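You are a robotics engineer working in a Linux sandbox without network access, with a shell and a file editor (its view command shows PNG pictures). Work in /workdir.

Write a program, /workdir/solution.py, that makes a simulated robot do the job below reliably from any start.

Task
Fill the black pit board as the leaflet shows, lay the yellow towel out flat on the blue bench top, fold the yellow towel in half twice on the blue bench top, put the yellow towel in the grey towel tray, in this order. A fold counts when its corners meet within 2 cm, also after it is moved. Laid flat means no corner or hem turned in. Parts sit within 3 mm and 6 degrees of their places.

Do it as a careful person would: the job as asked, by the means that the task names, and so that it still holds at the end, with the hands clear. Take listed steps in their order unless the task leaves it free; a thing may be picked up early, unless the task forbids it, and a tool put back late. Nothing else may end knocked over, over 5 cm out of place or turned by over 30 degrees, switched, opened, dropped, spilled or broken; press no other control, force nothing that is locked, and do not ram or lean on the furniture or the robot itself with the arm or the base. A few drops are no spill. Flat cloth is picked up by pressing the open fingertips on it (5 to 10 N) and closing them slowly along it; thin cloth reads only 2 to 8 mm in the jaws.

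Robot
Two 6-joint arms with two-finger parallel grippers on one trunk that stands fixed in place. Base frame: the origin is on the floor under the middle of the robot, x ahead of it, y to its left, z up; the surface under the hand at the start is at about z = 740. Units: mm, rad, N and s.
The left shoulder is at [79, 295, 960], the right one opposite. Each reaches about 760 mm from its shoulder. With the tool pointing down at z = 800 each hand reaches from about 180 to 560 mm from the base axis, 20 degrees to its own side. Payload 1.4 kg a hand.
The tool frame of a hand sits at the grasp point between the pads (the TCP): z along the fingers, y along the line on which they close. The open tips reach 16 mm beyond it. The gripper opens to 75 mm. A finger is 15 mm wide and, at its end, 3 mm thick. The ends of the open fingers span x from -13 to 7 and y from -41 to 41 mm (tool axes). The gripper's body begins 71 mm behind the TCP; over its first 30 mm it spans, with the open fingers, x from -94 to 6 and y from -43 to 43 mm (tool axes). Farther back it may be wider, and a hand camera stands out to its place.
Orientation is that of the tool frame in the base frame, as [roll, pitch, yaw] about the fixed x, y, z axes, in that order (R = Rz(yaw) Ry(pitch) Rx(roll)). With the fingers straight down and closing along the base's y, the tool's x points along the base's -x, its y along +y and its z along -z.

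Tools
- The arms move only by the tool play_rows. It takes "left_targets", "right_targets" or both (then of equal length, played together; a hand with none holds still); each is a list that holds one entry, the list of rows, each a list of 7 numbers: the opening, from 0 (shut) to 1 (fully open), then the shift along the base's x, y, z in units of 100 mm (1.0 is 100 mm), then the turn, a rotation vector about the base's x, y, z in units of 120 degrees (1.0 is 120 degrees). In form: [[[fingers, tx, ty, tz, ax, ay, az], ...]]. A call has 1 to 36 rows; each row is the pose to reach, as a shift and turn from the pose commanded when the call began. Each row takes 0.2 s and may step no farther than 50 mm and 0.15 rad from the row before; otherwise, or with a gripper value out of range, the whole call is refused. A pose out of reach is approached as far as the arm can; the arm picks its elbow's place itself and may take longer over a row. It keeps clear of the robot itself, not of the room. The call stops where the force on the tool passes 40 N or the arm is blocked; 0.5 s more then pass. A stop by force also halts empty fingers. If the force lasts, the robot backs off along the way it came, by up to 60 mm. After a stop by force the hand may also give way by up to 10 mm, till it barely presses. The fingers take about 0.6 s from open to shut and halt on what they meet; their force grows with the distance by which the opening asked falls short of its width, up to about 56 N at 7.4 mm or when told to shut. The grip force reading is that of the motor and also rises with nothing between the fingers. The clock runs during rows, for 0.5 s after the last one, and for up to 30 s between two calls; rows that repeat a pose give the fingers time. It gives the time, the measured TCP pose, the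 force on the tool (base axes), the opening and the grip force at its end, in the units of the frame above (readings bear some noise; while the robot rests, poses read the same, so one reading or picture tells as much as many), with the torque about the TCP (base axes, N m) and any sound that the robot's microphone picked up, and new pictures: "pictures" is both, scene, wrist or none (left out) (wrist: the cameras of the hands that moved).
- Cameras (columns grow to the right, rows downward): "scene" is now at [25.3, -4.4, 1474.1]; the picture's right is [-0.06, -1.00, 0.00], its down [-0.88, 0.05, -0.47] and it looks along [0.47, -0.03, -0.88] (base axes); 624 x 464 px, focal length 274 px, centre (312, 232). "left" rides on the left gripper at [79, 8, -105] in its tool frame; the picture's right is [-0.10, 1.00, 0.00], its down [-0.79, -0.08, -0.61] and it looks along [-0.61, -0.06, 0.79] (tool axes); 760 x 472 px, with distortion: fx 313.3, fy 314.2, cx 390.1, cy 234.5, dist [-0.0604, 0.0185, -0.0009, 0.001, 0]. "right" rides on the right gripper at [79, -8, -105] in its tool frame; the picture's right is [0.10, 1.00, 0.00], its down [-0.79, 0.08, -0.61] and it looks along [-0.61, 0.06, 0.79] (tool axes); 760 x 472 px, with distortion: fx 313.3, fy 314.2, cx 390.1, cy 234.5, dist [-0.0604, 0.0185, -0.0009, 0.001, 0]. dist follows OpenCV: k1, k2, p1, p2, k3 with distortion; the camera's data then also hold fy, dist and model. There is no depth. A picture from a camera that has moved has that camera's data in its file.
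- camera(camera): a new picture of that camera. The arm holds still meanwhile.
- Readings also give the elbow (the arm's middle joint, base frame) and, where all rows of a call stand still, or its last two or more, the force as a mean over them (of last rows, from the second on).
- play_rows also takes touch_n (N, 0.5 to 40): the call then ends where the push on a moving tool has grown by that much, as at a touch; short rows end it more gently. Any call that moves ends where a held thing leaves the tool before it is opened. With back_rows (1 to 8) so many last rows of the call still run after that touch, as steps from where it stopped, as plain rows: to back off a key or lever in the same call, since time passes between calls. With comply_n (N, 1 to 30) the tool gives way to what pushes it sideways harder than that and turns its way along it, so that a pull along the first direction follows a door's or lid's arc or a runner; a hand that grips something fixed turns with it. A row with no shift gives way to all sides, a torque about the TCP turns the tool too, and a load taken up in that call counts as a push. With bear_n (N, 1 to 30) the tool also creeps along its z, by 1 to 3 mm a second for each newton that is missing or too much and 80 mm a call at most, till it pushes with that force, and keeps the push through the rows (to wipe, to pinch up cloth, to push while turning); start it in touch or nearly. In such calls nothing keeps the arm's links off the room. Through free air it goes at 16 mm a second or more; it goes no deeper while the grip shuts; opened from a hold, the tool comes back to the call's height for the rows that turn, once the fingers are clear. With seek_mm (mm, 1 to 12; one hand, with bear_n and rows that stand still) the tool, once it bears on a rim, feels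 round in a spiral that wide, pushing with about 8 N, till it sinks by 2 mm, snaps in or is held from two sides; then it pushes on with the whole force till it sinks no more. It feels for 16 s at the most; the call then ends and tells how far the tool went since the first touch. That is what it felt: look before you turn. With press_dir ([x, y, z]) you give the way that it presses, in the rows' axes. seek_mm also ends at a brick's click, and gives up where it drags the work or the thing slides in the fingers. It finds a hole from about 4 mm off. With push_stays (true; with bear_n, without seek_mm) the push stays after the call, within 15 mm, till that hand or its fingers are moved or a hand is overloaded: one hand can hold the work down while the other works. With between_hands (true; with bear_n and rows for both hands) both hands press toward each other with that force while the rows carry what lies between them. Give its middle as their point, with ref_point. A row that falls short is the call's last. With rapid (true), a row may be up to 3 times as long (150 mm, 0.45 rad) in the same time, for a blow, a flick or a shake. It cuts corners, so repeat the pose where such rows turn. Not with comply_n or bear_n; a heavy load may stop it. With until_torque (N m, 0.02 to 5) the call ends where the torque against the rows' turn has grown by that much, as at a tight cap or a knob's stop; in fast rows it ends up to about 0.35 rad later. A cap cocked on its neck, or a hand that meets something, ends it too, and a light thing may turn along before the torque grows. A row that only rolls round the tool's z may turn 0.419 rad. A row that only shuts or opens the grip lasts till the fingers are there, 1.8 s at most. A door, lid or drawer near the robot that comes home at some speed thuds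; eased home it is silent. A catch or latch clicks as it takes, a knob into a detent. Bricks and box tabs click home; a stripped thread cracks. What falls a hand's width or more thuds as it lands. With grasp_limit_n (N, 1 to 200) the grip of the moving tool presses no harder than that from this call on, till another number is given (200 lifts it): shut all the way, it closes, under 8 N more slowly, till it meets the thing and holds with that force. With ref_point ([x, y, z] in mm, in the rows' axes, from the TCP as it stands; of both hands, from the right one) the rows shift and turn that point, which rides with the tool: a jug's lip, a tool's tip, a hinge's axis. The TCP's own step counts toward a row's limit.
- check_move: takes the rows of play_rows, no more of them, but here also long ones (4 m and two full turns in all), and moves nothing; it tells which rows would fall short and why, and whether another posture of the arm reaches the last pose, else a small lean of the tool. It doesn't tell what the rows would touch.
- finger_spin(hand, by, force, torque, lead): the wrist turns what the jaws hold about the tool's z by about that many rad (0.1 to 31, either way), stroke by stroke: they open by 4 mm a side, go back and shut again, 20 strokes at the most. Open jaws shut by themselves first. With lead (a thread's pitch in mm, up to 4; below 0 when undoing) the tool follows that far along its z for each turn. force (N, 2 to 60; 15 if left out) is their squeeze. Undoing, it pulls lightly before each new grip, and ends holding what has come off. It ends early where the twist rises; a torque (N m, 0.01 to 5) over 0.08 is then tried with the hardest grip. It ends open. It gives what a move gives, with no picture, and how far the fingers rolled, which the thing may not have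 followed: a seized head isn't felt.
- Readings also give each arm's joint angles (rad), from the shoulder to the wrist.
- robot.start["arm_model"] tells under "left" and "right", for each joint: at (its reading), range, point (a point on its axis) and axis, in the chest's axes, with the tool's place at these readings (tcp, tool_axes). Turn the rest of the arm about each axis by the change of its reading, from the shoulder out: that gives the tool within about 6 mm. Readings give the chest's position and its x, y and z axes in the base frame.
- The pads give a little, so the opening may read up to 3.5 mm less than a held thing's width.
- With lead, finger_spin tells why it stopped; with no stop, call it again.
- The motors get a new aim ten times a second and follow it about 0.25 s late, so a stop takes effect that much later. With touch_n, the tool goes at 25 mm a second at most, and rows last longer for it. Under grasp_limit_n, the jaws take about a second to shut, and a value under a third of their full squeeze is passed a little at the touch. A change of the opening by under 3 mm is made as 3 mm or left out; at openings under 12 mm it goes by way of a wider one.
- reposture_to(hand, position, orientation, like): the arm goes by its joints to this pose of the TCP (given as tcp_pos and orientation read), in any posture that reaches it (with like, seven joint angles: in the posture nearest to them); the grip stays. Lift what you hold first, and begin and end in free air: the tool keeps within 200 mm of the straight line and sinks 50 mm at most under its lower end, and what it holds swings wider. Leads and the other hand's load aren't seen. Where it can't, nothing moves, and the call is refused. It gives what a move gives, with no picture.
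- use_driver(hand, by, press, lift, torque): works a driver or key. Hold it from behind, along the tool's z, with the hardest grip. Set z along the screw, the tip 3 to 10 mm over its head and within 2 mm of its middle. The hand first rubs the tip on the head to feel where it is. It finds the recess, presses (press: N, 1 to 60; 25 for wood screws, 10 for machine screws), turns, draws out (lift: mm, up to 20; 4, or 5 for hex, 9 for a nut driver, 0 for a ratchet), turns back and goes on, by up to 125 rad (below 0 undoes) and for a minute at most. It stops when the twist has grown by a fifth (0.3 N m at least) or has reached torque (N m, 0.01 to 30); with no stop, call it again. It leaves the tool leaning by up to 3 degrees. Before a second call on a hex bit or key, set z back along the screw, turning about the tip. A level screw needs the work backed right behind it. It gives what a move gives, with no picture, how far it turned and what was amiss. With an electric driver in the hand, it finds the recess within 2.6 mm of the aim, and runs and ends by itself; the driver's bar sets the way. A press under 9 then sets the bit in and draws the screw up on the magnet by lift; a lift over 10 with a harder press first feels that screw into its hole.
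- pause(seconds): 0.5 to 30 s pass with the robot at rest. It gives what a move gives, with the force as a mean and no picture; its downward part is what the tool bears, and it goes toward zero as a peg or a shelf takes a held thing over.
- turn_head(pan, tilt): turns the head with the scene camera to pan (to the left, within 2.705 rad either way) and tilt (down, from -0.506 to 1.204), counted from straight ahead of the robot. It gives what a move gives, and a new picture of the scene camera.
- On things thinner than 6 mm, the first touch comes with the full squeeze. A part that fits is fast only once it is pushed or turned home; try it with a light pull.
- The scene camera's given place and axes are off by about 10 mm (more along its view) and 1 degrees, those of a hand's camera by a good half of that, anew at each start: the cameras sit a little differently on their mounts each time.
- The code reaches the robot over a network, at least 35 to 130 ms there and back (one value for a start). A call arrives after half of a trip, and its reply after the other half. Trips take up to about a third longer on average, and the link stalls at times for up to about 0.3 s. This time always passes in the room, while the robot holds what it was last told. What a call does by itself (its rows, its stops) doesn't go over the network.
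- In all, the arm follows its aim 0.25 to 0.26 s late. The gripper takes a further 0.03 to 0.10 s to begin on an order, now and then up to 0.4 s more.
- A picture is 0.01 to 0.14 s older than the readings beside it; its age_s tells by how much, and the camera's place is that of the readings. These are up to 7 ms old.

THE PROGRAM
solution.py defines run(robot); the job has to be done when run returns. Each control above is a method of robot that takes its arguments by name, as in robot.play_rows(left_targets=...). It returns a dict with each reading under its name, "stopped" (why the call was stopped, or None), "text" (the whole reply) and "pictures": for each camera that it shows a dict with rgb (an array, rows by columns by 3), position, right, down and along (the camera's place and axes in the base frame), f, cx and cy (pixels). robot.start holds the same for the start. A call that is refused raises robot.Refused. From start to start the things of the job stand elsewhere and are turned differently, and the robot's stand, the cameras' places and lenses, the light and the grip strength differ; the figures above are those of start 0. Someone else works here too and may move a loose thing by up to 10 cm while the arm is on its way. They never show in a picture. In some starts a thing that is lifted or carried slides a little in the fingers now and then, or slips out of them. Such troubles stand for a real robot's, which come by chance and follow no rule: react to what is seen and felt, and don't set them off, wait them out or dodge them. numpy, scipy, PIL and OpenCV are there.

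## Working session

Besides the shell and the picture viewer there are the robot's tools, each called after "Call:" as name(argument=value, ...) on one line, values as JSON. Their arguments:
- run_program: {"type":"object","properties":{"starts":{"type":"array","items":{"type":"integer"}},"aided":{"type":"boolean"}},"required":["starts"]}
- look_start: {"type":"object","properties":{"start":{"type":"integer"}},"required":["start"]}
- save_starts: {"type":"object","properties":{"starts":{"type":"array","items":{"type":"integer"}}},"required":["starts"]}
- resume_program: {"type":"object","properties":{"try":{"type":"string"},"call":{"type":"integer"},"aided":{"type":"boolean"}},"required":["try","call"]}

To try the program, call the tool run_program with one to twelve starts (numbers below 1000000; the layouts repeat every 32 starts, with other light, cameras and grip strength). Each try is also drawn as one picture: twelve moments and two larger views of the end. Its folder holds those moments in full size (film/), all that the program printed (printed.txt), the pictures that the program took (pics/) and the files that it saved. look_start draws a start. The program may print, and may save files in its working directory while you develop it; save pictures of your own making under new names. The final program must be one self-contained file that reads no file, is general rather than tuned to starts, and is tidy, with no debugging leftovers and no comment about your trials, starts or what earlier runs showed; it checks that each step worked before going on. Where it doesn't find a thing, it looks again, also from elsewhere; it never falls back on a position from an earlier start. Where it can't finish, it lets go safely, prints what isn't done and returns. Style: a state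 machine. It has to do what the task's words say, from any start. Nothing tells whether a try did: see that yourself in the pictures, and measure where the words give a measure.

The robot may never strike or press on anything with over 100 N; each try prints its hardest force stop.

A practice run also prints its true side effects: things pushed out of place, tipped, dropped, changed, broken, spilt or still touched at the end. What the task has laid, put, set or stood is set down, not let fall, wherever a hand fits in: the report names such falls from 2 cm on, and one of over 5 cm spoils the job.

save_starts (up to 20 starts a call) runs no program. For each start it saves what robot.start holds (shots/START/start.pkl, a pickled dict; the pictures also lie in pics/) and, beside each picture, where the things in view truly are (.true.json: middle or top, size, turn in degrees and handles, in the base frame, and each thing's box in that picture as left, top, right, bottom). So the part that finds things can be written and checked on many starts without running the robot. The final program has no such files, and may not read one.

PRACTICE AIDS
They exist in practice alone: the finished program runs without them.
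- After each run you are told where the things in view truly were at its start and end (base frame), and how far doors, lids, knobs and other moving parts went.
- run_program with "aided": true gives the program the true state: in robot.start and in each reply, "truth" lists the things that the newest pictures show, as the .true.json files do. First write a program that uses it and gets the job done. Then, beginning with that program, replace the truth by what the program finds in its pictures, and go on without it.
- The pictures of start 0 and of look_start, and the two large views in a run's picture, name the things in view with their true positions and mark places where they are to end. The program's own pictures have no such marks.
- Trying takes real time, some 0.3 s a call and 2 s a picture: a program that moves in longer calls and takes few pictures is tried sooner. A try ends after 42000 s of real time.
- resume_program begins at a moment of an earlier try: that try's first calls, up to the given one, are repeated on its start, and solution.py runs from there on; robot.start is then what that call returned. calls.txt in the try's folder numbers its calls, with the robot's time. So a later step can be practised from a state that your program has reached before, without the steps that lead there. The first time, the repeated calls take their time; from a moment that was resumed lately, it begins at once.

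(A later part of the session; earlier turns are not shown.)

```bash
cd /workdir; cat src/10_geometry.py src/30_vision.py src/40_models.py
```

```text
import collections
import contextlib
import copy
import itertools
import math
import typing

import cv2
import numpy as np
from scipy.ndimage import gaussian_filter1d, maximum_filter1d
from scipy.optimize import least_squares
from scipy.sparse.csgraph import shortest_path
from scipy.spatial import ConvexHull
from scipy.spatial.distance import cdist
from scipy.spatial.transform import Rotation

BENCH = 740.0
BENCH_HALF = np.array([350.0, 650.0])
SIDE = {"left": 1, "right": -1}
OTHER = {"left": "right", "right": "left"}
UP = np.array([0.0, 0.0, 1.0])
rad = math.radians
norm = np.linalg.norm
inv = np.linalg.inv


class Trouble(Exception):
    """A step has not worked; the state machine decides what follows."""


# ---------------------------------------------------------------- geometry


def rx(a):
    c, s = math.cos(a), math.sin(a)
    return np.array([[1, 0, 0], [0, c, -s], [0, s, c]])


def ry(a):
    c, s = math.cos(a), math.sin(a)
    return np.array([[c, 0, s], [0, 1, 0], [-s, 0, c]])


def rz(a):
    c, s = math.cos(a), math.sin(a)
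    return np.array([[c, -s, 0], [s, c, 0], [0, 0, 1]])


def rotm(vector):
    return cv2.Rodrigues(np.array(vector, float))[0]


def rotvec(R):
    return Rotation.from_matrix(R).as_rotvec()


def pose(p=(0, 0, 0), R=None):
    T = np.eye(4)
    T[:3, 3] = p
    if R is not None:
        T[:3, :3] = R
    return T


def apply(T, points):
    return np.asarray(points, float) @ T[:3, :3].T + T[:3, 3]


def shifted(T, by):
    return pose(T[:3, 3] + by, T[:3, :3])


def nudged(T, d):
    """T after a small shift d[:3] and turn d[3:], both in its own axes."""
    return T @ pose(d[:3], rotm(d[3:]))


def offset(A, B):
    """The d for which nudged(A, d) is B."""
    E = inv(A) @ B
    return np.r_[E[:3, 3], rotvec(E[:3, :3])]


def unit(v):
    v = np.asarray(v, float)
    return v / np.maximum(norm(v, axis=-1, keepdims=True), 1e-9)


def wrap(angle, period=2 * math.pi):
    return (angle + period / 2) % period - period / 2


def bearing(v):
    return math.atan2(v[1], v[0])


def level(angle):
    return np.array([math.cos(angle), math.sin(angle), 0.0])


def at_height(p, z):
    return np.array([p[0], p[1], z], float)


def tool(p, heading, lean=0.0):
    """Tool pose with a level closing line; the fingers lean along heading, away from the camera."""
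    return pose(p, rz(heading) @ ry(math.pi - lean))


# ---------------------------------------------------------------- pictures and outline fitting


def tone(rgb):
    """Brightness and two colour ratios on a log scale, so that contrasts outlast the light."""
    log = np.log(np.asarray(rgb, np.float32) + 10)
    return np.stack([0.6 * log.mean(-1), log[..., 0] - log[..., 1], log[..., 2] - log[..., 1]], -1)


class Solid:
    """A convex piece of a thing. With no colour it only hides what lies behind it; a shiny one has vague rims."""

    def __init__(self, points, colour=None, traced=True, shiny=False):
        points = np.array(points, float)
        hull = ConvexHull(points)
        self.points = points[hull.vertices]
        self.planes = np.unique(hull.equations.round(5), axis=0)
        self.low, self.high = self.points.min(0), self.points.max(0)
        self.centre = (self.low + self.high) / 2
        self.radius = norm(self.points - self.centre, axis=1).max()
        self.tone = np.full(3, np.nan) if colour is None else tone(colour)
        self.traced, self.shiny = traced and colour is not None, shiny

    def depth(self, origin, rays):
        """How far each unit ray runs till it meets the piece."""
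        depth = np.full(len(rays), np.inf)
        middle = self.centre - origin
        near = np.flatnonzero(middle @ middle - (rays @ middle) ** 2 < self.radius**2)
        if len(near):
            slope = rays[near] @ self.planes[:, :3].T
            reach = -(self.planes[:, :3] @ origin + self.planes[:, 3]) / np.where(slope == 0, 1e-12, slope)
            enter = np.where(slope < 0, reach, -np.inf).max(1)
            leave = np.where(slope >= 0, reach, np.inf).min(1)
            depth[near] = np.where((enter < leave) & (leave > 0), enter, np.inf)
        return depth


def rings(profile, sides, at=(0, 0), turn=0.0):
    a = turn + np.arange(sides) * 2 * math.pi / sides
    return np.vstack([np.c_[at[0] + r * np.cos(a), at[1] + r * np.sin(a), np.full(sides, z)] for r, z in profile])


def turned(profile, colour, at=(0, 0), sides=36, traced=True):
    """An upright round piece from (radius, height) pairs."""
    return Solid(rings(profile, sides, at), colour, traced)


def block(xs, ys, zs, colour=None, traced=True):
    return Solid(list(itertools.product(xs, ys, zs)), colour, traced)


def moved(solid, T):
    result = copy.copy(solid)
    result.points, result.centre = apply(T, solid.points), apply(T, solid.centre)
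    result.low, result.high = result.points.min(0), result.points.max(0)
    result.planes = solid.planes @ inv(T)
    return result


def first_hit(things, origin, rays):
    """Distance to, identity of and tone of what each ray meets among (solids, pose) pairs."""
    depth = np.full(len(rays), np.inf)
    which = np.zeros(len(rays), np.int64)
    tones = np.full((len(rays), 3), np.nan)
    for solids, T in things:
        start, along = (origin - T[:3, 3]) @ T[:3, :3], rays @ T[:3, :3]
        for solid in solids:
            d = solid.depth(start, along)
            nearer = d < depth
            depth[nearer], which[nearer], tones[nearer] = d[nearer], id(solid), solid.tone
    return depth, which, tones


class View:
    """A picture, the pose of its camera, and the known things that it shows."""

    def __init__(self, picture, T, things=()):
        self.rgb = picture["rgb"].astype(np.float32)
        self.tones = tone(cv2.GaussianBlur(self.rgb, (0, 0), 0.7))
        self.size = np.array(self.rgb.shape[1::-1])
        self.focal = np.array([picture["f"], picture.get("fy", picture["f"])])
        self.centre = np.array([picture["cx"], picture["cy"]]) - 0.5
        self.dist = np.array(picture.get("dist", np.zeros(5)), float)
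        self.T = T
        self.things = list(things)

    @property
    def eye(self):
        return self.T[:3, 3]

    def among(self, things):
        """The same view with more known things in it."""
        view = copy.copy(self)
        view.things = self.things + list(things)
        return view

    def pixels(self, local):
        """Pixels of points given in the camera's axes."""
        xy = local[..., :2] / np.maximum(local[..., 2:], 1e-3)
        x, y = xy[..., 0], xy[..., 1]
        r2 = np.minimum(x * x + y * y, 3.0)
        k1, k2, p1, p2, k3 = self.dist
        bend = 1 + r2 * (k1 + r2 * (k2 + r2 * k3))
        u = x * bend + 2 * p1 * x * y + p2 * (r2 + 2 * x * x)
        v = y * bend + 2 * p2 * x * y + p1 * (r2 + 2 * y * y)
        return np.stack([u, v], -1) * self.focal + self.centre

    def project(self, points):
        return self.pixels((np.asarray(points, float) - self.eye) @ self.T[:3, :3])

    def rays(self, uv):
        flat = ((np.asarray(uv, float) - self.centre) / self.focal).reshape(-1, 1, 2)
        xy = cv2.undistortPoints(flat, np.eye(3), self.dist).reshape(-1, 2)
        return (unit(np.c_[xy, np.ones(len(xy))]) @ self.T[:3, :3].T).reshape(np.shape(uv)[:-1] + (3,))

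    def on_plane(self, uv, z):
        rays = self.rays(uv)
        return self.eye + rays * (z - self.eye[2]) / np.minimum(rays[..., 2:], -1e-3)

    def shows(self, uv, rim=3):
        return ((uv > rim) & (uv < self.size - 1 - rim)).all(-1)

    def sample(self, image, uv):
        return cv2.remap(image, uv.astype(np.float32), None, cv2.INTER_LINEAR, borderMode=cv2.BORDER_REPLICATE)


class Outline:
    """Points on the visible rims of a thing, with their normals and the contrast expected there."""

    def __init__(self, view, solids, T, spacing=3.5, behind=None, clear=2.0):
        to_camera = inv(view.T) @ T
        points, outward, owner = [np.zeros((0, 3))], [np.zeros((0, 2))], [np.zeros(0, np.int64)]
        for solid in solids:
            local = apply(to_camera, solid.points)
            if not solid.traced or local[:, 2].min() < 8:
                continue
            flat = local[:, :2] / local[:, 2:] * view.focal[0]
            ring = cv2.convexHull(flat.astype(np.float32), returnPoints=False).ravel()
            ring = np.r_[ring, ring[0]]
            steps = np.diff(flat[ring], axis=0)
            run = np.r_[0, np.cumsum(norm(steps, axis=1))]
            s = np.arange(spacing / 2, run[-1], max(spacing, run[-1] / 300))
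            k = np.searchsorted(run, s, "right") - 1
            share = ((s - run[k]) / (run[k + 1] - run[k]))[:, None]
            points.append(solid.points[ring[k]] * (1 - share) + solid.points[ring[k + 1]] * share)
            outward.append(unit(steps[k])[:, ::-1] * [1, -1])
            owner.append(np.full(len(s), id(solid)))
        points, outward, owner = np.vstack(points), np.vstack(outward), np.concatenate(owner)
        local = apply(to_camera, points)
        shown = view.shows(view.pixels(local), 5)
        points, outward, owner, local = points[shown], outward[shown], owner[shown], local[shown]
        aside = np.c_[outward, np.zeros(len(local))] * local[:, 2:] / view.focal[0]
        rays = unit(np.vstack([local - aside, local + aside, local + clear * aside])) @ view.T[:3, :3].T
        depth, which, tones = first_hit(view.things + [(solids, T)], view.eye, rays)
        if behind is not None:
            tones[np.isinf(depth)] = tone(behind)
        inner, outer, beyond = tones.reshape(3, -1, 3)
        good = (which[: len(owner)] == owner) & (norm(inner - outer, axis=1) > 0.1) & ~np.isnan(beyond[:, 0])
        good &= depth.reshape(3, -1)[1] > norm(local, axis=1) - 6
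        self.points, self.owner, self.contrast = points[good], owner[good], (inner - outer)[good]
        self.uv = view.pixels(local[good])
        along = view.pixels((local + aside[:, [1, 0, 2]] * [1, -1, 0])[good]) - self.uv
        self.normal = unit(along)[:, ::-1] * [-1, 1]
        self.shiny = np.isin(self.owner, [id(solid) for solid in solids if solid.shiny])
        self.contrast[self.shiny & (abs(self.contrast[:, 0]) < 0.35), 0] = 0
        self.vagueness = np.where(self.shiny, np.maximum(1.5, 1.1 * view.focal[0] / local[good, 2]), 1.0)

    def search(self, view, reach):
        """For each point, how far along its normal the expected contrast lies, and how clear it is."""
        if not len(self.uv):
            return np.zeros(0), np.zeros(0)
        s = np.arange(-reach - 3, reach + 3.01, 0.5)
        line = self.uv[:, None] + s[:, None] * self.normal[:, None]
        size = norm(self.contrast, axis=1) + 1e-6
        profile = np.einsum("nsc,nc->ns", view.sample(view.tones, line), self.contrast / size[:, None])
        drop = (profile[:, :-6] - profile[:, 6:]) / (np.minimum(size, 0.7) / self.vagueness).clip(0.1)[:, None]
        peak = (drop[:, 3:-3] >= drop[:, 2:-4]) & (drop[:, 3:-3] > drop[:, 4:-2])
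        strength = np.tanh(2.5 * drop[:, 3:-3]) * peak
        best = (strength * np.exp(-0.5 * (s[6:-6] / reach) ** 2)).argmax(1)
        found, clarity = s[6:-6][best], strength[np.arange(len(best)), best]
        fine = np.arange(-3, 3.01, 0.5)
        for _ in range(2):
            rgb = view.sample(view.rgb, self.uv[:, None] + (found[:, None] + fine)[..., None] * self.normal[:, None])
            slope = np.einsum("nsc,nc->ns", -np.diff(rgb, axis=1), unit(rgb[:, 2] - rgb[:, -3]))
            weight = np.maximum(slope, 0) ** 2 * np.exp(-0.5 * ((fine[1:] - 0.25) / 2) ** 2) + 1e-9
            found = found + ~self.shiny * (weight @ (fine[1:] - 0.25)) / weight.sum(1)
        return found, np.where(clarity > 0.3, clarity, 0)


def slopes(view, blur):
    """Half-size maps of the tones' slopes along columns and rows, with their size evened out."""
    small = cv2.GaussianBlur(cv2.pyrDown(view.tones), (0, 0), 0.7)
    both = np.dstack([cv2.Sobel(small, -1, 1, 0), cv2.Sobel(small, -1, 0, 1)]) / 8
    both /= norm(both, axis=2, keepdims=True) + 0.04
    return cv2.GaussianBlur(both, (0, 0), blur)


def slide(view, solids, guesses, reach, behind=None, blur=1.0):
    """Slide the outline of each guessed pose over the picture; (score, pose) pairs, the best first."""
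    r = int(reach / 2) + 1
    padded = np.pad(slopes(view, blur), ((r, r), (r, r), (0, 0)))
    grid = np.mgrid[-r : r + 1, -r : r + 1]
    fade = 1 - 0.15 * (grid**2).sum(0) / r**2
    results = []
    for T in guesses:
        outline = Outline(view, solids, T, 3.0, behind)
        if len(outline.uv) < 12:
            continue
        score = np.zeros((2 * r + 1, 2 * r + 1), np.float32)
        wanted = -(outline.normal[:, :, None] * unit(outline.contrast)[:, None]).reshape(-1, 6).astype(np.float32)
        picks = np.unique(np.linspace(0, len(wanted) - 1, 220).astype(int))
        for (u, v), w in zip((outline.uv[picks] / 2).round().astype(int), wanted[picks]):
            score += padded[v : v + 2 * r + 1, u : u + 2 * r + 1] @ w
        v, u = np.unravel_index((score * fade).argmax(), score.shape)
        middle = apply(T, outline.points.mean(0))
        before, after = unit(middle - view.eye), view.rays(view.project(middle) + 2.0 * np.array([u - r, v - r]))
        swing = pose(view.eye) @ pose(R=rotm(np.cross(before, after))) @ pose(-view.eye)
        results.append((score[v, u] * fade[v, u] / (len(picks) + 10), swing @ T))
    return sorted(results, key=lambda result: -result[0])


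class Fit:
    """The pose of a thing that best explains its outlines in some views.

    The prior is a pose and the spread, in its own axes, of three shifts (mm) and turns (degrees).
    """

    def __init__(self, views, solids, T, spread, prior=None, reaches=(8, 5, 3, 2, 2), behind=None):
        prior = T if prior is None else prior
        stiffness = np.diag(1 / (np.array(spread) * [1, 1, 1, rad(1), rad(1), rad(1)]) ** 2)
        self.T, self.share, self.count, self.cov, self.edges = T, 0.0, 0, inv(stiffness), []
        for reach in reaches:
            self.edges = []
            for view in views:
                outline = Outline(view, solids, self.T, behind=behind)
                found, clarity = outline.search(view, reach)
                self.edges.append((view, outline, outline.uv + found[:, None] * outline.normal, clarity))
            clarity = np.concatenate([edge[3] for edge in self.edges])
            if (clarity > 0).sum() < 8:
                self.share = 0.0
                return
            for _ in range(3):
                miss = self.misses(self.T)
                steps = np.diag([0.01, 0.01, 0.01, 1e-4, 1e-4, 1e-4])
                J = np.array([(self.misses(nudged(self.T, d)) - miss) / d.sum() for d in steps]).T
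                weight = clarity / (1 + (miss / (0.3 * reach)) ** 2) ** 2
                information = (J.T * weight) @ J + stiffness
                pull = J.T @ (weight * miss) - stiffness @ offset(self.T, prior)
                self.T = nudged(self.T, -np.linalg.solve(information, pull))
            agree = (abs(self.misses(self.T)) < 1.2) & (clarity > 0)
            self.share, self.count, self.cov = agree.mean(), int(agree.sum()), inv(information)

    def misses(self, T):
        misses = [(v.project(apply(T, o.points)) - uv) * o.normal / o.vagueness[:, None] for v, o, uv, _ in self.edges]
        return np.vstack(misses).sum(1)


# ---------------------------------------------------------------- the things and their shapes

BENCH_BLUE, BLACK, IVORY = (100, 120, 146), (42, 42, 42), (195, 190, 178)
RED, BLUE, BRASS = (160, 35, 32), (38, 68, 135), (150, 120, 50)
ORANGE, GREEN, GREY, YELLOW = (200, 90, 20), (35, 105, 45), (165, 165, 165), (190, 155, 45)
STEEL, WHITE, PAPER, TRAY_GREY = (160, 155, 150), (225, 218, 210), (180, 176, 170), (118, 116, 112)
MIRRORED, CHROME, ANY_BACKDROP = (85, 95, 110), (132, 122, 112), (130, 130, 140)

CAMERA_MOUNT = {
    "left": pose([79.2, 7.7, -104.3], rotm([-0.4964, -0.5474, 1.6017])),
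    "right": pose([79.2, -7.7, -103.8], rotm([-0.5335, -0.4838, 1.4152])),
}


def finger_pieces(colour):
    knee = [[7.3, 6.7, -12.2], [7.3, 1.0, -12.2], [-21.0, 0.2, -2.4], [-17.0, 4.2, -2.4]]
    tip = [[6.5, 2.5, 15.8], [5.4, 0.1, 16.4], [-5.2, 0.0, 15.8], [-5.2, 1.5, 15.8]]
    root = [[8.3, 20.6, -48.0], [-43.0, 1.8, -27.2], [8.3, 22, -55], [8.3, 2, -55], [-56, 3, -55], [-56, 20, -55]]
    return {s: [Solid(np.array(knee + end) * [1, s, 1], colour) for end in (tip, root)] for s in (1, -1)}


FINGER_MASKS = finger_pieces(None)
FINGERS = finger_pieces(BLACK)
PALM = [block((-94, 10), (-75, 75), (-90, -46))]


def gripper(T, width, fingers=FINGER_MASKS):
    """The gripper at tool pose T as (solids, pose) pairs."""
    return [(PALM, T)] + [(fingers[s], T @ pose([0, s * width / 2, 0])) for s in (1, -1)]


PLATE, PEG_TOP, WIDE_PEG_TOP, TUBE_TOP = 14.0, 38.5, 30.5, 46.0


def board_solids():
    rims = ((0.75, 2), (0, 4), (0, 12), (1.5, PLATE))
    plate = [[i * (118 - b), j * (74 - b), z] for b, z in rims for i in (-1, 1) for j in (-1, 1)]
    solids = [Solid(plate, BLACK), turned([(17.8, PLATE), (17.8, 28), (15.3, WIDE_PEG_TOP)], IVORY, (0, -38))]
    for x, colour in ((-84, RED), (84, BLUE)):
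        for y in (-40, 40):
            solids.append(turned([(27, PLATE), (27, PLATE + 0.2)], colour, (x, y)))
            solids.append(turned([(12, PLATE), (12, 36), (9.5, PEG_TOP)], IVORY, (x, y)))
    tubes = ((-38, ORANGE), (0, GREEN), (38, GREY))
    return solids + [turned([(12, PLATE), (12, TUBE_TOP)], colour, (x, 42)) for x, colour in tubes]


def nut_solids(colour):
    """A flange and a hexagon whose flats face the nut's x."""
    corners = rings([(20.9, 5), (20.9, 17.3)], 6, turn=rad(30))
    return [turned([(23, 0), (23, 5)], colour), Solid(np.vstack([corners, rings([(17.5, 20)], 36)]), colour)]


def socket_solids():
    return [
        turned([(21.4, -0.2), (21.4, -0.1)], (85, 83, 80), sides=6),
        turned([(24.9, -0.1), (24.9, 0)], STEEL),
        turned([(25, 0), (25, 27)], MIRRORED, traced=False),
        turned([(24.9, 27), (24.9, 27.3)], STEEL),
        turned([(16, 27.3), (16, 42)], STEEL),
        block((-6.3, 6.3), (-6.3, 6.3), (42, 42.2), (20, 20, 20)),
    ]


def marker_solids():
    barrel = turned([(6.4, 0), (7.4, 1.5), (7.4, 88.3)], ORANGE, sides=24)
    return [barrel, turned([(7.9, 88.3), (7.9, 124), (6.4, 126)], WHITE, sides=24)]


def valve_tool_solids():
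    handle = turned([(5.2, 0), (6.7, 2), (6.7, 59), (4.7, 62)], GREEN, sides=24)
    return [handle, turned([(1.8, 62), (1.8, 90)], STEEL, sides=12)]


def tester_solids():
    head = turned([(6.5, 107.7), (8.6, 114), (8.6, 121), (5, 126.5), (2, 128)], BLACK, sides=24)
    barrel = Solid(rings([(4.9, 0.5), (4.9, 107.7)], 24), CHROME, shiny=True)
    clip = Solid(block((-2, 2), (4, 8.5), (63, 101)).points, CHROME, shiny=True)
    nipple = moved(turned([(4, 7), (4, 15)], BRASS, sides=12), pose([0, 0, 117], rx(rad(90))))
    return [barrel, clip, nipple, head]


def tray_solids():
    def slab(bottom, top):
        return np.vstack([rings([(9, bottom), (9, top)], 16, (i * 104, j * 99)) for i in (-1, 1) for j in (-1, 1)])

    return [Solid(slab(0, 24.5), MIRRORED, traced=False), Solid(slab(24.5, 25), TRAY_GREY)]


def tray_walls():
    along_y = [block((side * 109, side * 113), (-108, 108), (0, 25)) for side in (1, -1)]
    return along_y + [block((-113, 113), (side * 104, side * 108), (0, 25)) for side in (1, -1)]


def leaflet_solids():
    """A sheet that leans back over its foot; its x points away from the reader."""
    sheet = [[x + d, y, z] for x, z in ((-96.5, 0), (43.5, 265)) for y in (-210, 210) for d in (0, 3)]
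    return [Solid(sheet, PAPER), block((-93, 96.5), (-210, 210), (0, 2), PAPER)]


BENCH_TOP = [block((-350, 350), (-650, 650), (-0.5, 0), BENCH_BLUE)]
WALLS = [block((350, 450), (-2000, 2000), (-700, 1500)), block((-1500, 450), (650, 750), (-700, 1500))]
TRAY_WALLS = tray_walls()
DECK = [block((-78, 161), (-426, 426), (867, 868), BLACK)]
SHOULDERS = [block((-200, 95), (side * 230, side * 520), (869, 960)) for side in (1, -1)]
PLATFORM = [block((-300, 172), (-440, 440), (798, 870)), block((-300, 120), (-200, 200), (0, 798))]
HEAD_POLE = [block((-90, 60), (-60, 60), (860, 1520))]


class Thing:
    """A rigid thing, and its pose once it has been seen.

    On its floor it has one of the poses `rests`, turned any way. In the first of them, which is the usual one, it
    looks the same after a turn by `period`.
    """

    def __init__(self, name, solids, period=360, rests=(pose(),)):
        self.name, self.solids, self.period, self.rests = name, solids, rad(period), rests
        self.T, self.floor = None, BENCH
        points = apply(rests[0], np.vstack([solid.points for solid in solids]))
        self.radius, self.height = norm(points[:, :2], axis=1).max(), points[:, 2].max()

    def rest(self, T):
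        """The resting pose that is most like T."""
        return min(self.rests, key=lambda rest: abs(rest[2, 2] - T[2, 2]))

    @contextlib.contextmanager
    def supposed(self, T):
        """Plan as if it had another pose."""
        actual, self.T = self.T, T
        try:
            yield
        finally:
            self.T = actual

    def is_on_plate(self):
        return self.floor > BENCH

    def has_fallen(self):
        return self.rest(self.T) is not self.rests[0]

    def at(self, p, turn, rest=None):
        return pose(at_height(p, self.floor), rz(turn)) @ (self.rests[0] if rest is None else rest)

    def spot(self, T=None):
        """Where it rests and how it is turned."""
        T = self.T if T is None else T
        foot = T @ inv(self.rest(T))
        return at_height(foot[:3, 3], self.floor), bearing(foot[:3, 0])

    def middle(self, T=None):
        return apply((self.T if T is None else T) @ inv(self.rests[0]), [0, 0, self.height / 2])


def tipped(solids, tilt):
    """The pose of a thing that has tipped over by so many degrees."""
    points, turn = np.vstack([solid.points for solid in solids]), ry(rad(tilt))
    return pose([-turn[0, 2] * points[:, 2].max() / 2, 0, -(points @ turn[2]).min()], turn)


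class Ring(Thing):
    """A nut or the socket: it goes over a peg and is held from above, clear of its flange."""

    leeway = 6  # how far above its seat it may be let go

    def __init__(self, name, solids, period, width, flange, side_tilt, pegs, peg_top):
        super().__init__(name, solids, period, (pose(), tipped(solids, 180), tipped(solids, side_tilt)))
        self.width, self.widest, self.flange = width, 2 * self.radius, flange
        self.depth, self.clear = peg_top - PLATE, 50
        self.seats, self.seat = [np.array([x, y, PLATE]) for x, y in pegs], None
        centres = rings([(self.radius - 10, 10), (width / 2 - 8, self.height - 10)], 8)
        self.balls = np.c_[centres, np.full(16, 10)]

    def girth(self, T):
        """Its width in jaws that take it where it rests at T."""
        return self.width if self.rest(T) is self.rests[0] else self.widest


class Pen(Thing):
    """A tool that stands in a tube; its z runs from its lower to its upper end, past two places to hold it."""

    leeway = 17

    def __init__(self, name, solids, width, grips, tube):
        self.length = max(solid.high[2] for solid in solids)
        super().__init__(name, solids, 360, (pose([-self.length / 2, 0, width / 2], ry(rad(90))),))
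        self.width, self.widest, self.grips = width, width + 3, grips
        self.depth, self.clear = TUBE_TOP - PLATE, self.length - grips[1] + 22
        self.seats, self.seat = [np.array([tube, 42, PLATE])], None
        self.balls = np.array([[0, 0, z, width / 2] for z in np.linspace(width / 2, self.length - 6, 12)])

    def girth(self, _):
        return self.width


def kit():
    """The loose parts in the order of the leaflet."""
    nuts = [
        Ring(f"{name} wheel nut", nut_solids(colour), 60, 36, 5, 112, [(x, -40), (x, 40)], PEG_TOP)
        for name, colour, x in (("red", RED, -84), ("blue", BLUE, 84))
        for _ in range(2)
    ]
    return nuts + [
        Ring("socket", socket_solids(), 90, 32, 27.3, 90, [(0, -38)], WIDE_PEG_TOP),
        Pen("valve tool", valve_tool_solids(), 13, (14, 51), 0),
        Pen("paint marker", marker_solids(), 15, (28, 72), -38),
        Pen("pressure tester", tester_solids(), 12, (28, 68), 38),
    ]
```

```bash
cd /workdir; cat src/50_arms.py src/60_moving.py
```

```text
# ---------------------------------------------------------------- the arms and their motion

FULL_OPENING = 75.0
JOINT_WEIGHTS = np.array([3.0, 3.0, 2.5, 1.5, 1.0, 0.8])


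def finger_points():
    """Points on the left finger's skin, with its pad at y = 0."""
    points = []
    for z in (16, 10, 3, -5, -14, -24, -35, -46, -58, -70):
        edge, thin = (np.interp(-z, (-16, 2.4, 27, 55), v) for v in ((-5.5, -21, -43, -58), (2, 4.2, 10, 20)))
        thick = np.interp(-z, (-16, 12, 48), (3, 7, 22))
        shares = np.linspace(0, 1, 2 + int((8 - edge) / 14))
        points += [[edge + s * (8 - edge), thin + s * (thick - thin), z, 0] for s in shares]
        points += [[edge, 0, z, 0], [8, 0, z, 0]]
    return np.array(points, float)


FINGER_BALLS = finger_points()
HAND_BALLS = np.array(
    [[x, y, -87, 21] for x in (-78, -44, -10) for y in (-27, 0, 27)]
    + [[-44, 0, -125, 47], [-44, 0, -166, 50], [25, 0, -115, 16], [55, 0, -115, 16], [87, 0, -115, 22]],
    float,
)


def hand_balls(width):
    finger = FINGER_BALLS + [0, width / 2, 0, 0]
    return np.vstack([finger, finger * [1, -1, 1, 1], HAND_BALLS])


def placed(T, balls):
    """Balls, given as rows of x, y, z and radius, moved by T."""
    return np.c_[apply(T, balls[:, :3]), balls[:, 3]]


def gap(balls, things, most=80.0):
    """The least distance between some balls and (solids, pose) pairs."""
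    for solids, T in things:
        local = (balls[:, :3] - T[:3, 3]) @ T[:3, :3]
        low, high = (local - balls[:, 3:]).min(0), (local + balls[:, 3:]).max(0)
        for solid in solids:
            if np.maximum(low - solid.high, solid.low - high).max() < most:
                outside = (local @ solid.planes[:, :3].T + solid.planes[:, 3]).max(1)
                most = min(most, (outside - balls[:, 3]).min())
    return most


def gap_between(balls, others):
    return (cdist(balls[:, :3], others[:, :3]) - balls[:, 3:] - others[:, 3]).min()


def elbow_room(hand, T):
    """How far a hand stays from its own shoulder and upper arm."""
    base, elbow = (F[:3, 3] for F in frames(hand, angles_for(hand, T))[:2])
    upper_arm = np.c_[np.linspace(base, elbow, 7), np.full(7, 48)]
    column = np.c_[np.linspace(shoulder(hand), shoulder(hand) - UP * 90, 4), np.full(4, 62)]
    return gap_between(placed(T, HAND_BALLS), np.vstack([upper_arm, column]))


def between(A, B, share):
    turn = rotm(share * rotvec(B[:3, :3] @ A[:3, :3].T))
    return pose(A[:3, 3] + share * (B[:3, 3] - A[:3, 3]), turn @ A[:3, :3])


def strides(A, B):
    """How many rows at full speed lie between two poses."""
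    d = offset(A, B)
    return max(norm(d[:3]) / 45, norm(d[3:]) / 0.135)


def line(A, B, steps=8):
    return [between(A, B, share) for share in np.linspace(0, 1, steps + 1)[1:]]


class Arm:
    """What an arm reads and was told, how its true pose differs from that, and what it holds."""

    def __init__(self, hand, reply):
        self.hand = hand
        self.offsets, self.sag, self.shift = np.zeros(6), np.full(3, rad(0.3)), np.zeros(3)
        self.mount = CAMERA_MOUNT[hand]
        self.opening, self.held, self.hold = FULL_OPENING, None, None
        self.note(reply)
        self.aim = self.read

    def note(self, reply):
        turn = Rotation.from_euler("xyz", reply[self.hand + "_orientation"]).as_matrix()
        self.read = pose(reply[self.hand + "_tcp_pos"], turn)
        self.angles = angles_for(self.hand, self.read)
        self.width = reply[self.hand + "_gripper_width"]
        self.force = np.array(reply[self.hand + "_ft_force"])

    def slack(self, angles):
        """How far the true joint angles lie from the ones that are read."""
        return self.offsets + np.r_[0, self.sag * weight_torques(angles), 0, 0]

    def true(self, read):
        angles = angles_for(self.hand, read)
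        return shifted(frames(self.hand, angles + self.slack(angles))[-1], self.shift)

    def angles_at(self, T):
        """The joint angles that are read at a true pose."""
        angles = angles_for(self.hand, shifted(T, -self.shift))
        return angles - self.slack(angles - self.slack(angles))

    def reading_at(self, T):
        return frames(self.hand, self.angles_at(T))[-1]

    @property
    def T(self):
        return self.true(self.read)

    def leeway(self, T):
        """How far the joints are from their limits at a true pose (rad)."""
        angles = self.angles_at(T)
        return min((angles - LOWEST).min(), (HIGHEST - angles).min())

    def distance(self, T):
        """How far the joints have to turn to get to a pose."""
        return norm((self.angles_at(T) - self.angles) * JOINT_WEIGHTS)

    def sweep(self, A, B, steps=None):
        """The true poses on the way from A to B when all joints turn evenly."""
        a, b = (angles_for(self.hand, shifted(T, -self.shift)) for T in (A, B))
        shares = np.linspace(0, 1, 1 + (steps or max(2, math.ceil(abs(b - a) @ [16, 16, 12, 7, 5, 4]))))[1:]
        return [shifted(frames(self.hand, a + share * (b - a))[-1], self.shift) for share in shares]

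    def balls(self, T, width=None, loaded=True):
        """Balls that cover the arm, and what it holds, at a true pose."""
        parts = [hand_balls(max(self.width, self.opening) if width is None else width)]
        if loaded and self.held is not None:
            parts.append(placed(self.hold, self.held.balls))
        angles = angles_for(self.hand, shifted(T, -self.shift))
        base, elbow, wrist = (F[:3, 3] + self.shift for F in frames(self.hand, angles)[:3])
        links = [[*(elbow + s * (wrist - elbow)), 55] for s in (0, 0.25, 0.5, 0.75, 1)] + [[*(base + elbow) / 2, 55]]
        return np.vstack([placed(T, np.vstack(parts)), links])


class Rig:
    """Plays paths of true tool poses on the robot and takes its pictures."""

    def __init__(self, robot):
        self.robot = robot
        self.arms = {hand: Arm(hand, robot.start) for hand in SIDE}
        self.head_error = np.eye(4)

    def call(self, control, **arguments):
        try:
            reply = getattr(self.robot, control)(**arguments)
        except self.robot.Refused as refusal:
            raise Trouble(f"the robot refused a move: {refusal}")
        for arm in self.arms.values():
            if arm.hand + "_tcp_pos" in reply:
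                arm.note(reply)
        return reply

    def play(self, paths, speed=1.0, rest=0, trust=0.0, **options):
        """Follow paths of equal length in step; tells whether the robot stopped short.

        With trust 1 the rows count from where the arms were read, which takes out their lag.
        """
        nodes = {}
        if any(arm.leeway(T) < -0.15 for arm in paths for T in paths[arm]):
            raise Trouble("a pose is out of reach")
        for arm, path in paths.items():
            arm.aim = between(arm.aim, arm.read, trust)
            nodes[arm] = [arm.aim] + [arm.reading_at(T) for T in path]
        lengths = np.max([[strides(A, B) for A, B in zip(n, n[1:])] for n in nodes.values()], axis=0)
        run = np.r_[0, np.cumsum(lengths + 1e-6)]
        count = max(1, math.ceil(run[-1] / speed - 0.01))
        marks = np.linspace(0, 1, count + 1)[1:]
        if count > 2:
            marks = np.cumsum(np.r_[0.5, np.ones(count - 1), 0.5]) / count
        places = np.interp(np.r_[marks, np.ones(rest)] * run[-1], run, np.arange(len(run)))
        rows = {arm: [pose_along(n, place) for place in places] for arm, n in nodes.items()}
        for first in range(0, len(places), 36):
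            if self.send({arm: r[first : first + 36] for arm, r in rows.items()}, **options):
                return True
        return False

    def send(self, rows, openings=None, **options):
        for arm, poses in rows.items():
            widths = openings[arm] if openings else [arm.opening] * len(poses)
            options[arm.hand + "_targets"] = [[as_row(arm.aim, T, w) for T, w in zip(poses, widths)]]
        reply = self.call("play_rows", pictures="none", **options)
        stopped = reply["stopped"] or "out of reach" in reply["text"]
        for arm, poses in rows.items():
            arm.aim = arm.read if stopped else poses[-1]
        return stopped

    def straight(self, goals, speed=1.0, **options):
        return self.play({arm: line(arm.true(arm.aim), T) for arm, T in goals.items()}, speed, **options)

    def settle(self, goals, within=1.0, tries=3, speed=0.5):
        """Go straight to nearby poses and correct the lag of the soft joints."""
        for _ in range(tries):
            if all(norm(offset(arm.T, T) * [1, 1, 1, 60, 60, 60]) < within for arm, T in goals.items()):
                return
            if self.play({arm: line(arm.T, T) for arm, T in goals.items()}, speed, trust=1.0):
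                raise Trouble("the arm met something")

    def grip(self, openings, rows=1, **options):
        """Set the jaws, in so many even steps."""
        steps = {arm: np.linspace(arm.opening, width, rows + 1)[1:] for arm, width in openings.items()}
        for arm, width in openings.items():
            arm.opening = width
        return self.send({arm: [arm.aim] * rows for arm in openings}, steps, **options)

    def press(self, arms, force, rows, **options):
        """Creep down till the hands bear with a force; the aims are unknown until they lift again."""
        return self.send({arm: [arm.aim] * rows for arm in arms}, bear_n=force, press_dir=[0, 0, -1], **options)

    def ease_off(self, arm):
        """Take the load off a hand that presses, till it begins to rise."""
        height = arm.T[2, 3]
        for _ in range(6):
            if arm.T[2, 3] < height + 1:
                self.send({arm: [shifted(arm.aim, UP * 8)]})
        arm.aim = arm.read

    def lift(self, shifts):
        """Raise hands that press on something, and take the aims from where they come to rest."""
        starts = {arm: arm.true(arm.aim) for arm in shifts}
        self.play({arm: [within_reach(arm, T, shifted(T, shifts[arm]))] for arm, T in starts.items()}, 0.4)
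        for arm in shifts:
            arm.aim = arm.read

    def hand_view(self, arm):
        picture = self.call("camera", camera=arm.hand)["pictures"][arm.hand]
        return View(picture, arm.T @ arm.mount, gripper(arm.T, arm.width))

    def head_view(self):
        picture = self.call("camera", camera="scene")["pictures"]["scene"]
        axes = Rotation.from_matrix(np.array([picture["right"], picture["down"], picture["along"]]).T).as_matrix()
        return View(picture, pose(picture["position"], axes) @ self.head_error)


def within_reach(arm, start, goal):
    """The last pose on the straight line to a goal that the arm can take."""
    return [start, *itertools.takewhile(lambda T: arm.leeway(T) > -0.02, line(start, goal))][-1]


def pose_along(nodes, place):
    k = min(int(place), len(nodes) - 2)
    return between(nodes[k], nodes[k + 1], place - k)


def as_row(start, T, width):
    turn = rotvec(T[:3, :3] @ start[:3, :3].T) / rad(120)
    return [float(v) for v in (min(1, max(0, width / FULL_OPENING)), *(T[:3, 3] - start[:3, 3]) / 100, *turn)]


def parked(hand):
    """A pose in which the arm hides nothing of the bench from the head."""
    return tool([280, 300 * SIDE[hand], 1300], 0, rad(90))
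# ---------------------------------------------------------------- getting about without touching

SIGHT_LINE = unit([-0.33, 0.0, 0.94])
ARMS_APART = 22
WHIMS = np.arange(9) + 2.0


def strain(arm, T):
    """How awkward a pose is for the arm; infinite where it cannot be held."""
    leeway, elbow = arm.leeway(T), arm.angles_at(T)[2]
    return math.inf if leeway < 0.04 or elbow < 0.6 else max(0, 0.3 - leeway) * 5 + max(0, 1.1 - elbow) * 4


def crowding(clearance, least=3.0):
    return math.inf if clearance < least else max(0, 12 - clearance) / 4


def least_costly(choices, surcharge):
    """The best of some (cost, ...) choices, or None; the surcharge is only reckoned for those that can win."""
    best = (math.inf,)
    for choice in sorted(choices, key=lambda choice: choice[0]):
        if choice[0] >= best[0]:
            break
        best = min(best, (choice[0] + surcharge(choice), *choice[1:]), key=lambda choice: choice[0])
    return best if best[0] < math.inf else None


def shortest_way(arm, poses, is_clear):
    """The poses along the shortest clear route from the first pose to the second, by way of the others."""
    angles = [arm.angles_at(T) * JOINT_WEIGHTS for T in poses]
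    lengths, legs = cdist(angles, angles) + 0.05, {}
    while True:
        before = shortest_path(lengths, indices=0, return_predecessors=True)[1]
        if before[1] < 0:
            return None
        route = [1]
        while route[0] != 0:
            route.insert(0, before[route[0]])
        for leg in zip(route, route[1:]):
            if leg not in legs:
                legs[leg] = arm.sweep(poses[leg[0]], poses[leg[1]])
                if not all(is_clear(T) for T in legs[leg]):
                    lengths[leg] = 0
                    break
        else:
            return [T for leg in zip(route, route[1:]) for T in legs[leg]]


def aside(hand):
    """Where an arm waits while the other works."""
    return tool([330, 290 if hand == "left" else -380, 1040], 0, rad(30))


class Mover:
    """Chooses poses and ways for the arms that keep clear of the scene and of each other."""

    def __init__(self, rig, scene):
        self.rig, self.scene, self.arms = rig, scene, rig.arms
        self.misses = 0

    def whim(self, T):
        """A cost for a pose that changes with each miss, so that a step is not tried the same way again."""
        return self.misses and min(self.misses, 3) * (1 + math.sin(self.misses * 2.1 + T[:3, :3].ravel() @ WHIMS)) / 2

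    def other(self, arm):
        return self.arms[OTHER[arm.hand]]

    def room(self, arm, *but, other=True):
        """A function that gives the arm's clearance at a pose; with low, the fingers may be down at the bench."""
        things = self.scene.obstacles(arm.held, self.other(arm).held, *but)
        mate = self.other(arm).balls(self.other(arm).T) if other else None

        def clearance(T, width=None, low=False, loaded=True):
            balls = arm.balls(T, width, loaded)
            heights = (balls[:, 2] - balls[:, 3])[balls[:, 3] > (15 if low else -1)] - BENCH
            most = min(75.0, heights.min())
            if T[0, 3] < 350:
                read = arm.reading_at(T)
                most = gap(arm.balls(read, width, False), [(PLATFORM, pose())], min(most, 4 * elbow_room(arm.hand, read)))
            return gap(balls, things, min(most, gap_between(balls, mate) - ARMS_APART) if other else most)

        return clearance

    def way(self, arm, goal, margin, but=()):
        """The shortest clear way through a few raised poses; a tight start or end is left as fast as can be."""
        clearance, start = self.room(arm, *but), arm.true(arm.aim)
        ends = [(T, clearance(T)) for T in (start, goal)]
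        vias = [shifted(T, [-0.2 * rise, 0, rise]) for T in (start, goal) for rise in (30, 70, 130, 210)]
        vias += [shifted(start, UP * 50), start @ pose([0, 0, -50])]
        halfway = arm.sweep(start, goal, 2)[0]
        vias += [shifted(halfway, [dx, 0, rise]) for dx in (-70, 0, 70) for rise in (40, 110, 200)]
        vias += [aside(arm.hand), tool([380, 180 * SIDE[arm.hand], 1000], 0, rad(20))]
        poses = [start, goal] + [T for T in vias if arm.leeway(T) > 0.02]
        for grace in (0, 50):

            def is_clear(T):
                gone = [max(0, norm(offset(E, T) * [1, 1, 1, 100, 100, 100]) - grace) for E, _ in ends]
                return clearance(T) > min(margin, *(left - 1 - grace / 20 + d / 5 for (_, left), d in zip(ends, gone)))

            way = shortest_way(arm, poses, is_clear)
            if way:
                return way
        raise Trouble("there is no clear way for the arm")

    def travel(self, arm, goal, margin=25, but=(), rest=1, alone=True):
        """Go to a pose by a clear way; when the arm works alone, the other makes room for it."""
        other = self.other(arm)
        if alone and not other.held and gap_between(arm.balls(goal), other.balls(other.T)) < 60 + ARMS_APART:
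            self.step_aside(other)
        if self.rig.play({arm: self.way(arm, goal, margin, but)}, 0.75 if arm.held else 1.0, rest, trust=0.5):
            raise Trouble("the arm was stopped on its way")

    def step_aside(self, arm):
        if norm(arm.T[:3, 3] - aside(arm.hand)[:3, 3]) > 40:
            if self.rig.play({arm: self.way(arm, aside(arm.hand), 25)}, trust=0.5):
                raise Trouble("the arm was stopped on its way")

    def park(self):
        """Raise both arms out of the head's sight."""
        ways = {arm: self.way(arm, parked(hand), 25) for hand, arm in self.arms.items()}
        count = max(len(way) for way in ways.values())
        ways = {arm: [pose_along([arm.T] + way, s) for s in np.linspace(0, len(way), count + 1)[1:]] for arm, way in ways.items()}
        if self.rig.play(ways, trust=0.5):
            raise Trouble("the arms were stopped on their way up")

    def viewpoints(self, arm, target, distances, leans=(-20, 0, 15, 30, 45), margin=30):
        """Poses from which the hand's camera sees a point, the handiest first."""
        clearance, choices = self.room(arm, other=False), []
        for k, distance in enumerate(distances):
            for lean, heading in itertools.product(leans, range(-160, 161, 20)):
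                T = tool(target, rad(heading), rad(lean))
                T = shifted(T, -T[:3, :3] @ (arm.mount[:3, 3] + distance * SIGHT_LINE))
                angles = arm.angles_at(T)
                if angles[2] > 0.85 and arm.leeway(T) > 0.08:
                    choices.append((arm.distance(T) + abs(lean - 15) / 30 + abs(angles[5]) + k + self.whim(T), T))
        for _, T in sorted(choices, key=lambda choice: choice[0]):
            eye = apply(T, arm.mount[:3, 3])
            blocked = first_hit(self.scene.things(), eye, unit(target - eye)[None])[0][0] < norm(target - eye) - 60
            if not blocked and clearance(T) > margin:
                yield T

    def look_at(self, arm, target, distances, **options):
        """A picture of a point from the hand's camera, or None where the arm cannot get a view."""
        for T in self.viewpoints(arm, target, distances, **options):
            self.travel(arm, T)
            return self.rig.hand_view(arm)
        return None

    def refit(self, view, thing, spread=(6, 6, 5, 1.2, 1.2, 1.2), reach=30):
        """The outline of the board or the tray in a hand's picture, starting from where it was last seen."""
        seated = self.scene.seated() if thing is self.scene.board else []
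        view = view.among(self.scene.things(thing, *seated))
        solids = thing.solids + [moved(solid, part.seat) for part in seated for solid in part.solids]
        guesses = [thing.T]
        if reach:
            tries = [thing.T @ pose([0, 0, z], rz(rad(a))) for a, z in ((0, 0), (-4, 0), (4, 0), (0, 14), (0, -14))]
            guesses = [T for _, T in slide(view, solids, tries, reach, BENCH_BLUE)[:1]]
        fits = [Fit([view], solids, T, spread, thing.T, (10, 6, 4, 3, 2), BENCH_BLUE) for T in guesses]
        return fits[0] if fits and fits[0].share > 0.6 and fits[0].count > 50 else None

    def find_board(self, first):
        """Find the board again from farther off; gives the view that shows it."""
        board = self.scene.board
        for arm, distances in ((first, (340, 400, 280)), (self.other(first), (400, 480, 560))):
            view = self.look_at(arm, board.middle(), distances, margin=50)
            fit = view and self.refit(view, board, (40, 40, 8, 2, 2, 10), 60)
            if view and not fit:
                fit = self.scene.find(view, board, board.spot()[0], least=0.5)
            if fit:
                board.T = fit.T
                return view
        raise Trouble("the board is not to be seen")


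# ---------------------------------------------------------------- calibration


def find_mount(rig, arm):
    """Where the hand's camera really sits, from the outline of the fingers in its picture."""
    view = rig.hand_view(arm)
    view.T, view.things = CAMERA_MOUNT[arm.hand], []
    solids = [moved(s, pose([0, side * arm.width / 2, 0])) for side in (1, -1) for s in FINGERS[side]] + PALM
    guesses = [pose(-view.T[:3, 2] * d) for d in range(-30, 36, 5)]
    guess = pose(slide(view, solids, guesses, 50, ANY_BACKDROP)[0][1][:3, 3])
    fit = Fit([view], solids, guess, [8, 8, 10, 0.3, 0.3, 0.3], pose(), (12, 8, 5, 3, 2), ANY_BACKDROP)
    if fit.share < 0.6:
        raise Trouble("the fingers are unclear in the hand's picture")
    arm.mount = inv(fit.T) @ view.T


def sightings(mover, arm, thing, count):
    """See a thing from poses that differ widely; (reading, its pose in the tool frame and on the bench, weights)."""
    poses = list(mover.viewpoints(arm, thing.middle(), (290, 350, 420, 500, 580, 660), range(0, 76, 15), 60))
    angles = np.reshape([arm.angles_at(T) for T in poses], (-1, 6)) * [1.5, 1.5, 1, 1, 1, 0.5]
    nearness = np.array([np.clip(1.5 - norm(T[:3, 3] - thing.middle()) / 500, 0.2, 1) for T in poses])
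    chosen = [0] if poses else []
    while len(chosen) < min(count + 3, len(poses)):
        chosen.append((cdist(angles, angles[chosen]).min(1) * nearness).argmax())
    planned, spare, found = chosen[:count], chosen[count:], []
    doubt = np.diag([0.3] * 3 + [0.001] * 3) * (1 if thing is mover.scene.board else 4)
    while planned:
        k = min(planned, key=lambda k: arm.distance(poses[k]))
        planned.remove(k)
        mover.travel(arm, poses[k], margin=60, rest=2)
        fit = mover.refit(mover.rig.hand_view(arm), thing, (40, 40, 40, 6, 6, 6), 90)
        if fit and fit.count > 100:
            found.append((arm.read, inv(arm.T) @ fit.T, thing.T, np.linalg.cholesky(inv(fit.cov / 4 + doubt**2)).T))
        elif spare:
            planned.append(spare.pop(0))
    return found


def calibrate(arm, seen):
    """Find the joint offsets, the sag and the shift of an arm that make its sightings agree with the head's."""
    if len(seen) < 2:
        raise Trouble(f"the {arm.hand} hand has seen too little to calibrate its arm")

    def residuals(x):
        arm.offsets, arm.sag, arm.shift = rad(2.5) * x[:6], rad(0.3) + rad(0.12) * x[6:9], [12, 9, 4] * x[9:12]
        twist, misses = pose(R=rotm(rad(0.25) * x[12:])), [x]
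        for read, relative, T, weights in seen:
            miss = weights @ offset(arm.true(read) @ twist @ relative, T)
            misses.append(miss / (1 + miss @ miss / 60) ** 0.25)
        return np.concatenate(misses)

    x = least_squares(residuals, np.zeros(15), max_nfev=25).x
    if np.median(abs(residuals(x)[len(x) :])) > 3:
        raise Trouble(f"the sightings of the {arm.hand} hand do not agree")
    arm.mount = pose(R=rotm(rad(0.25) * x[12:])) @ arm.mount
```

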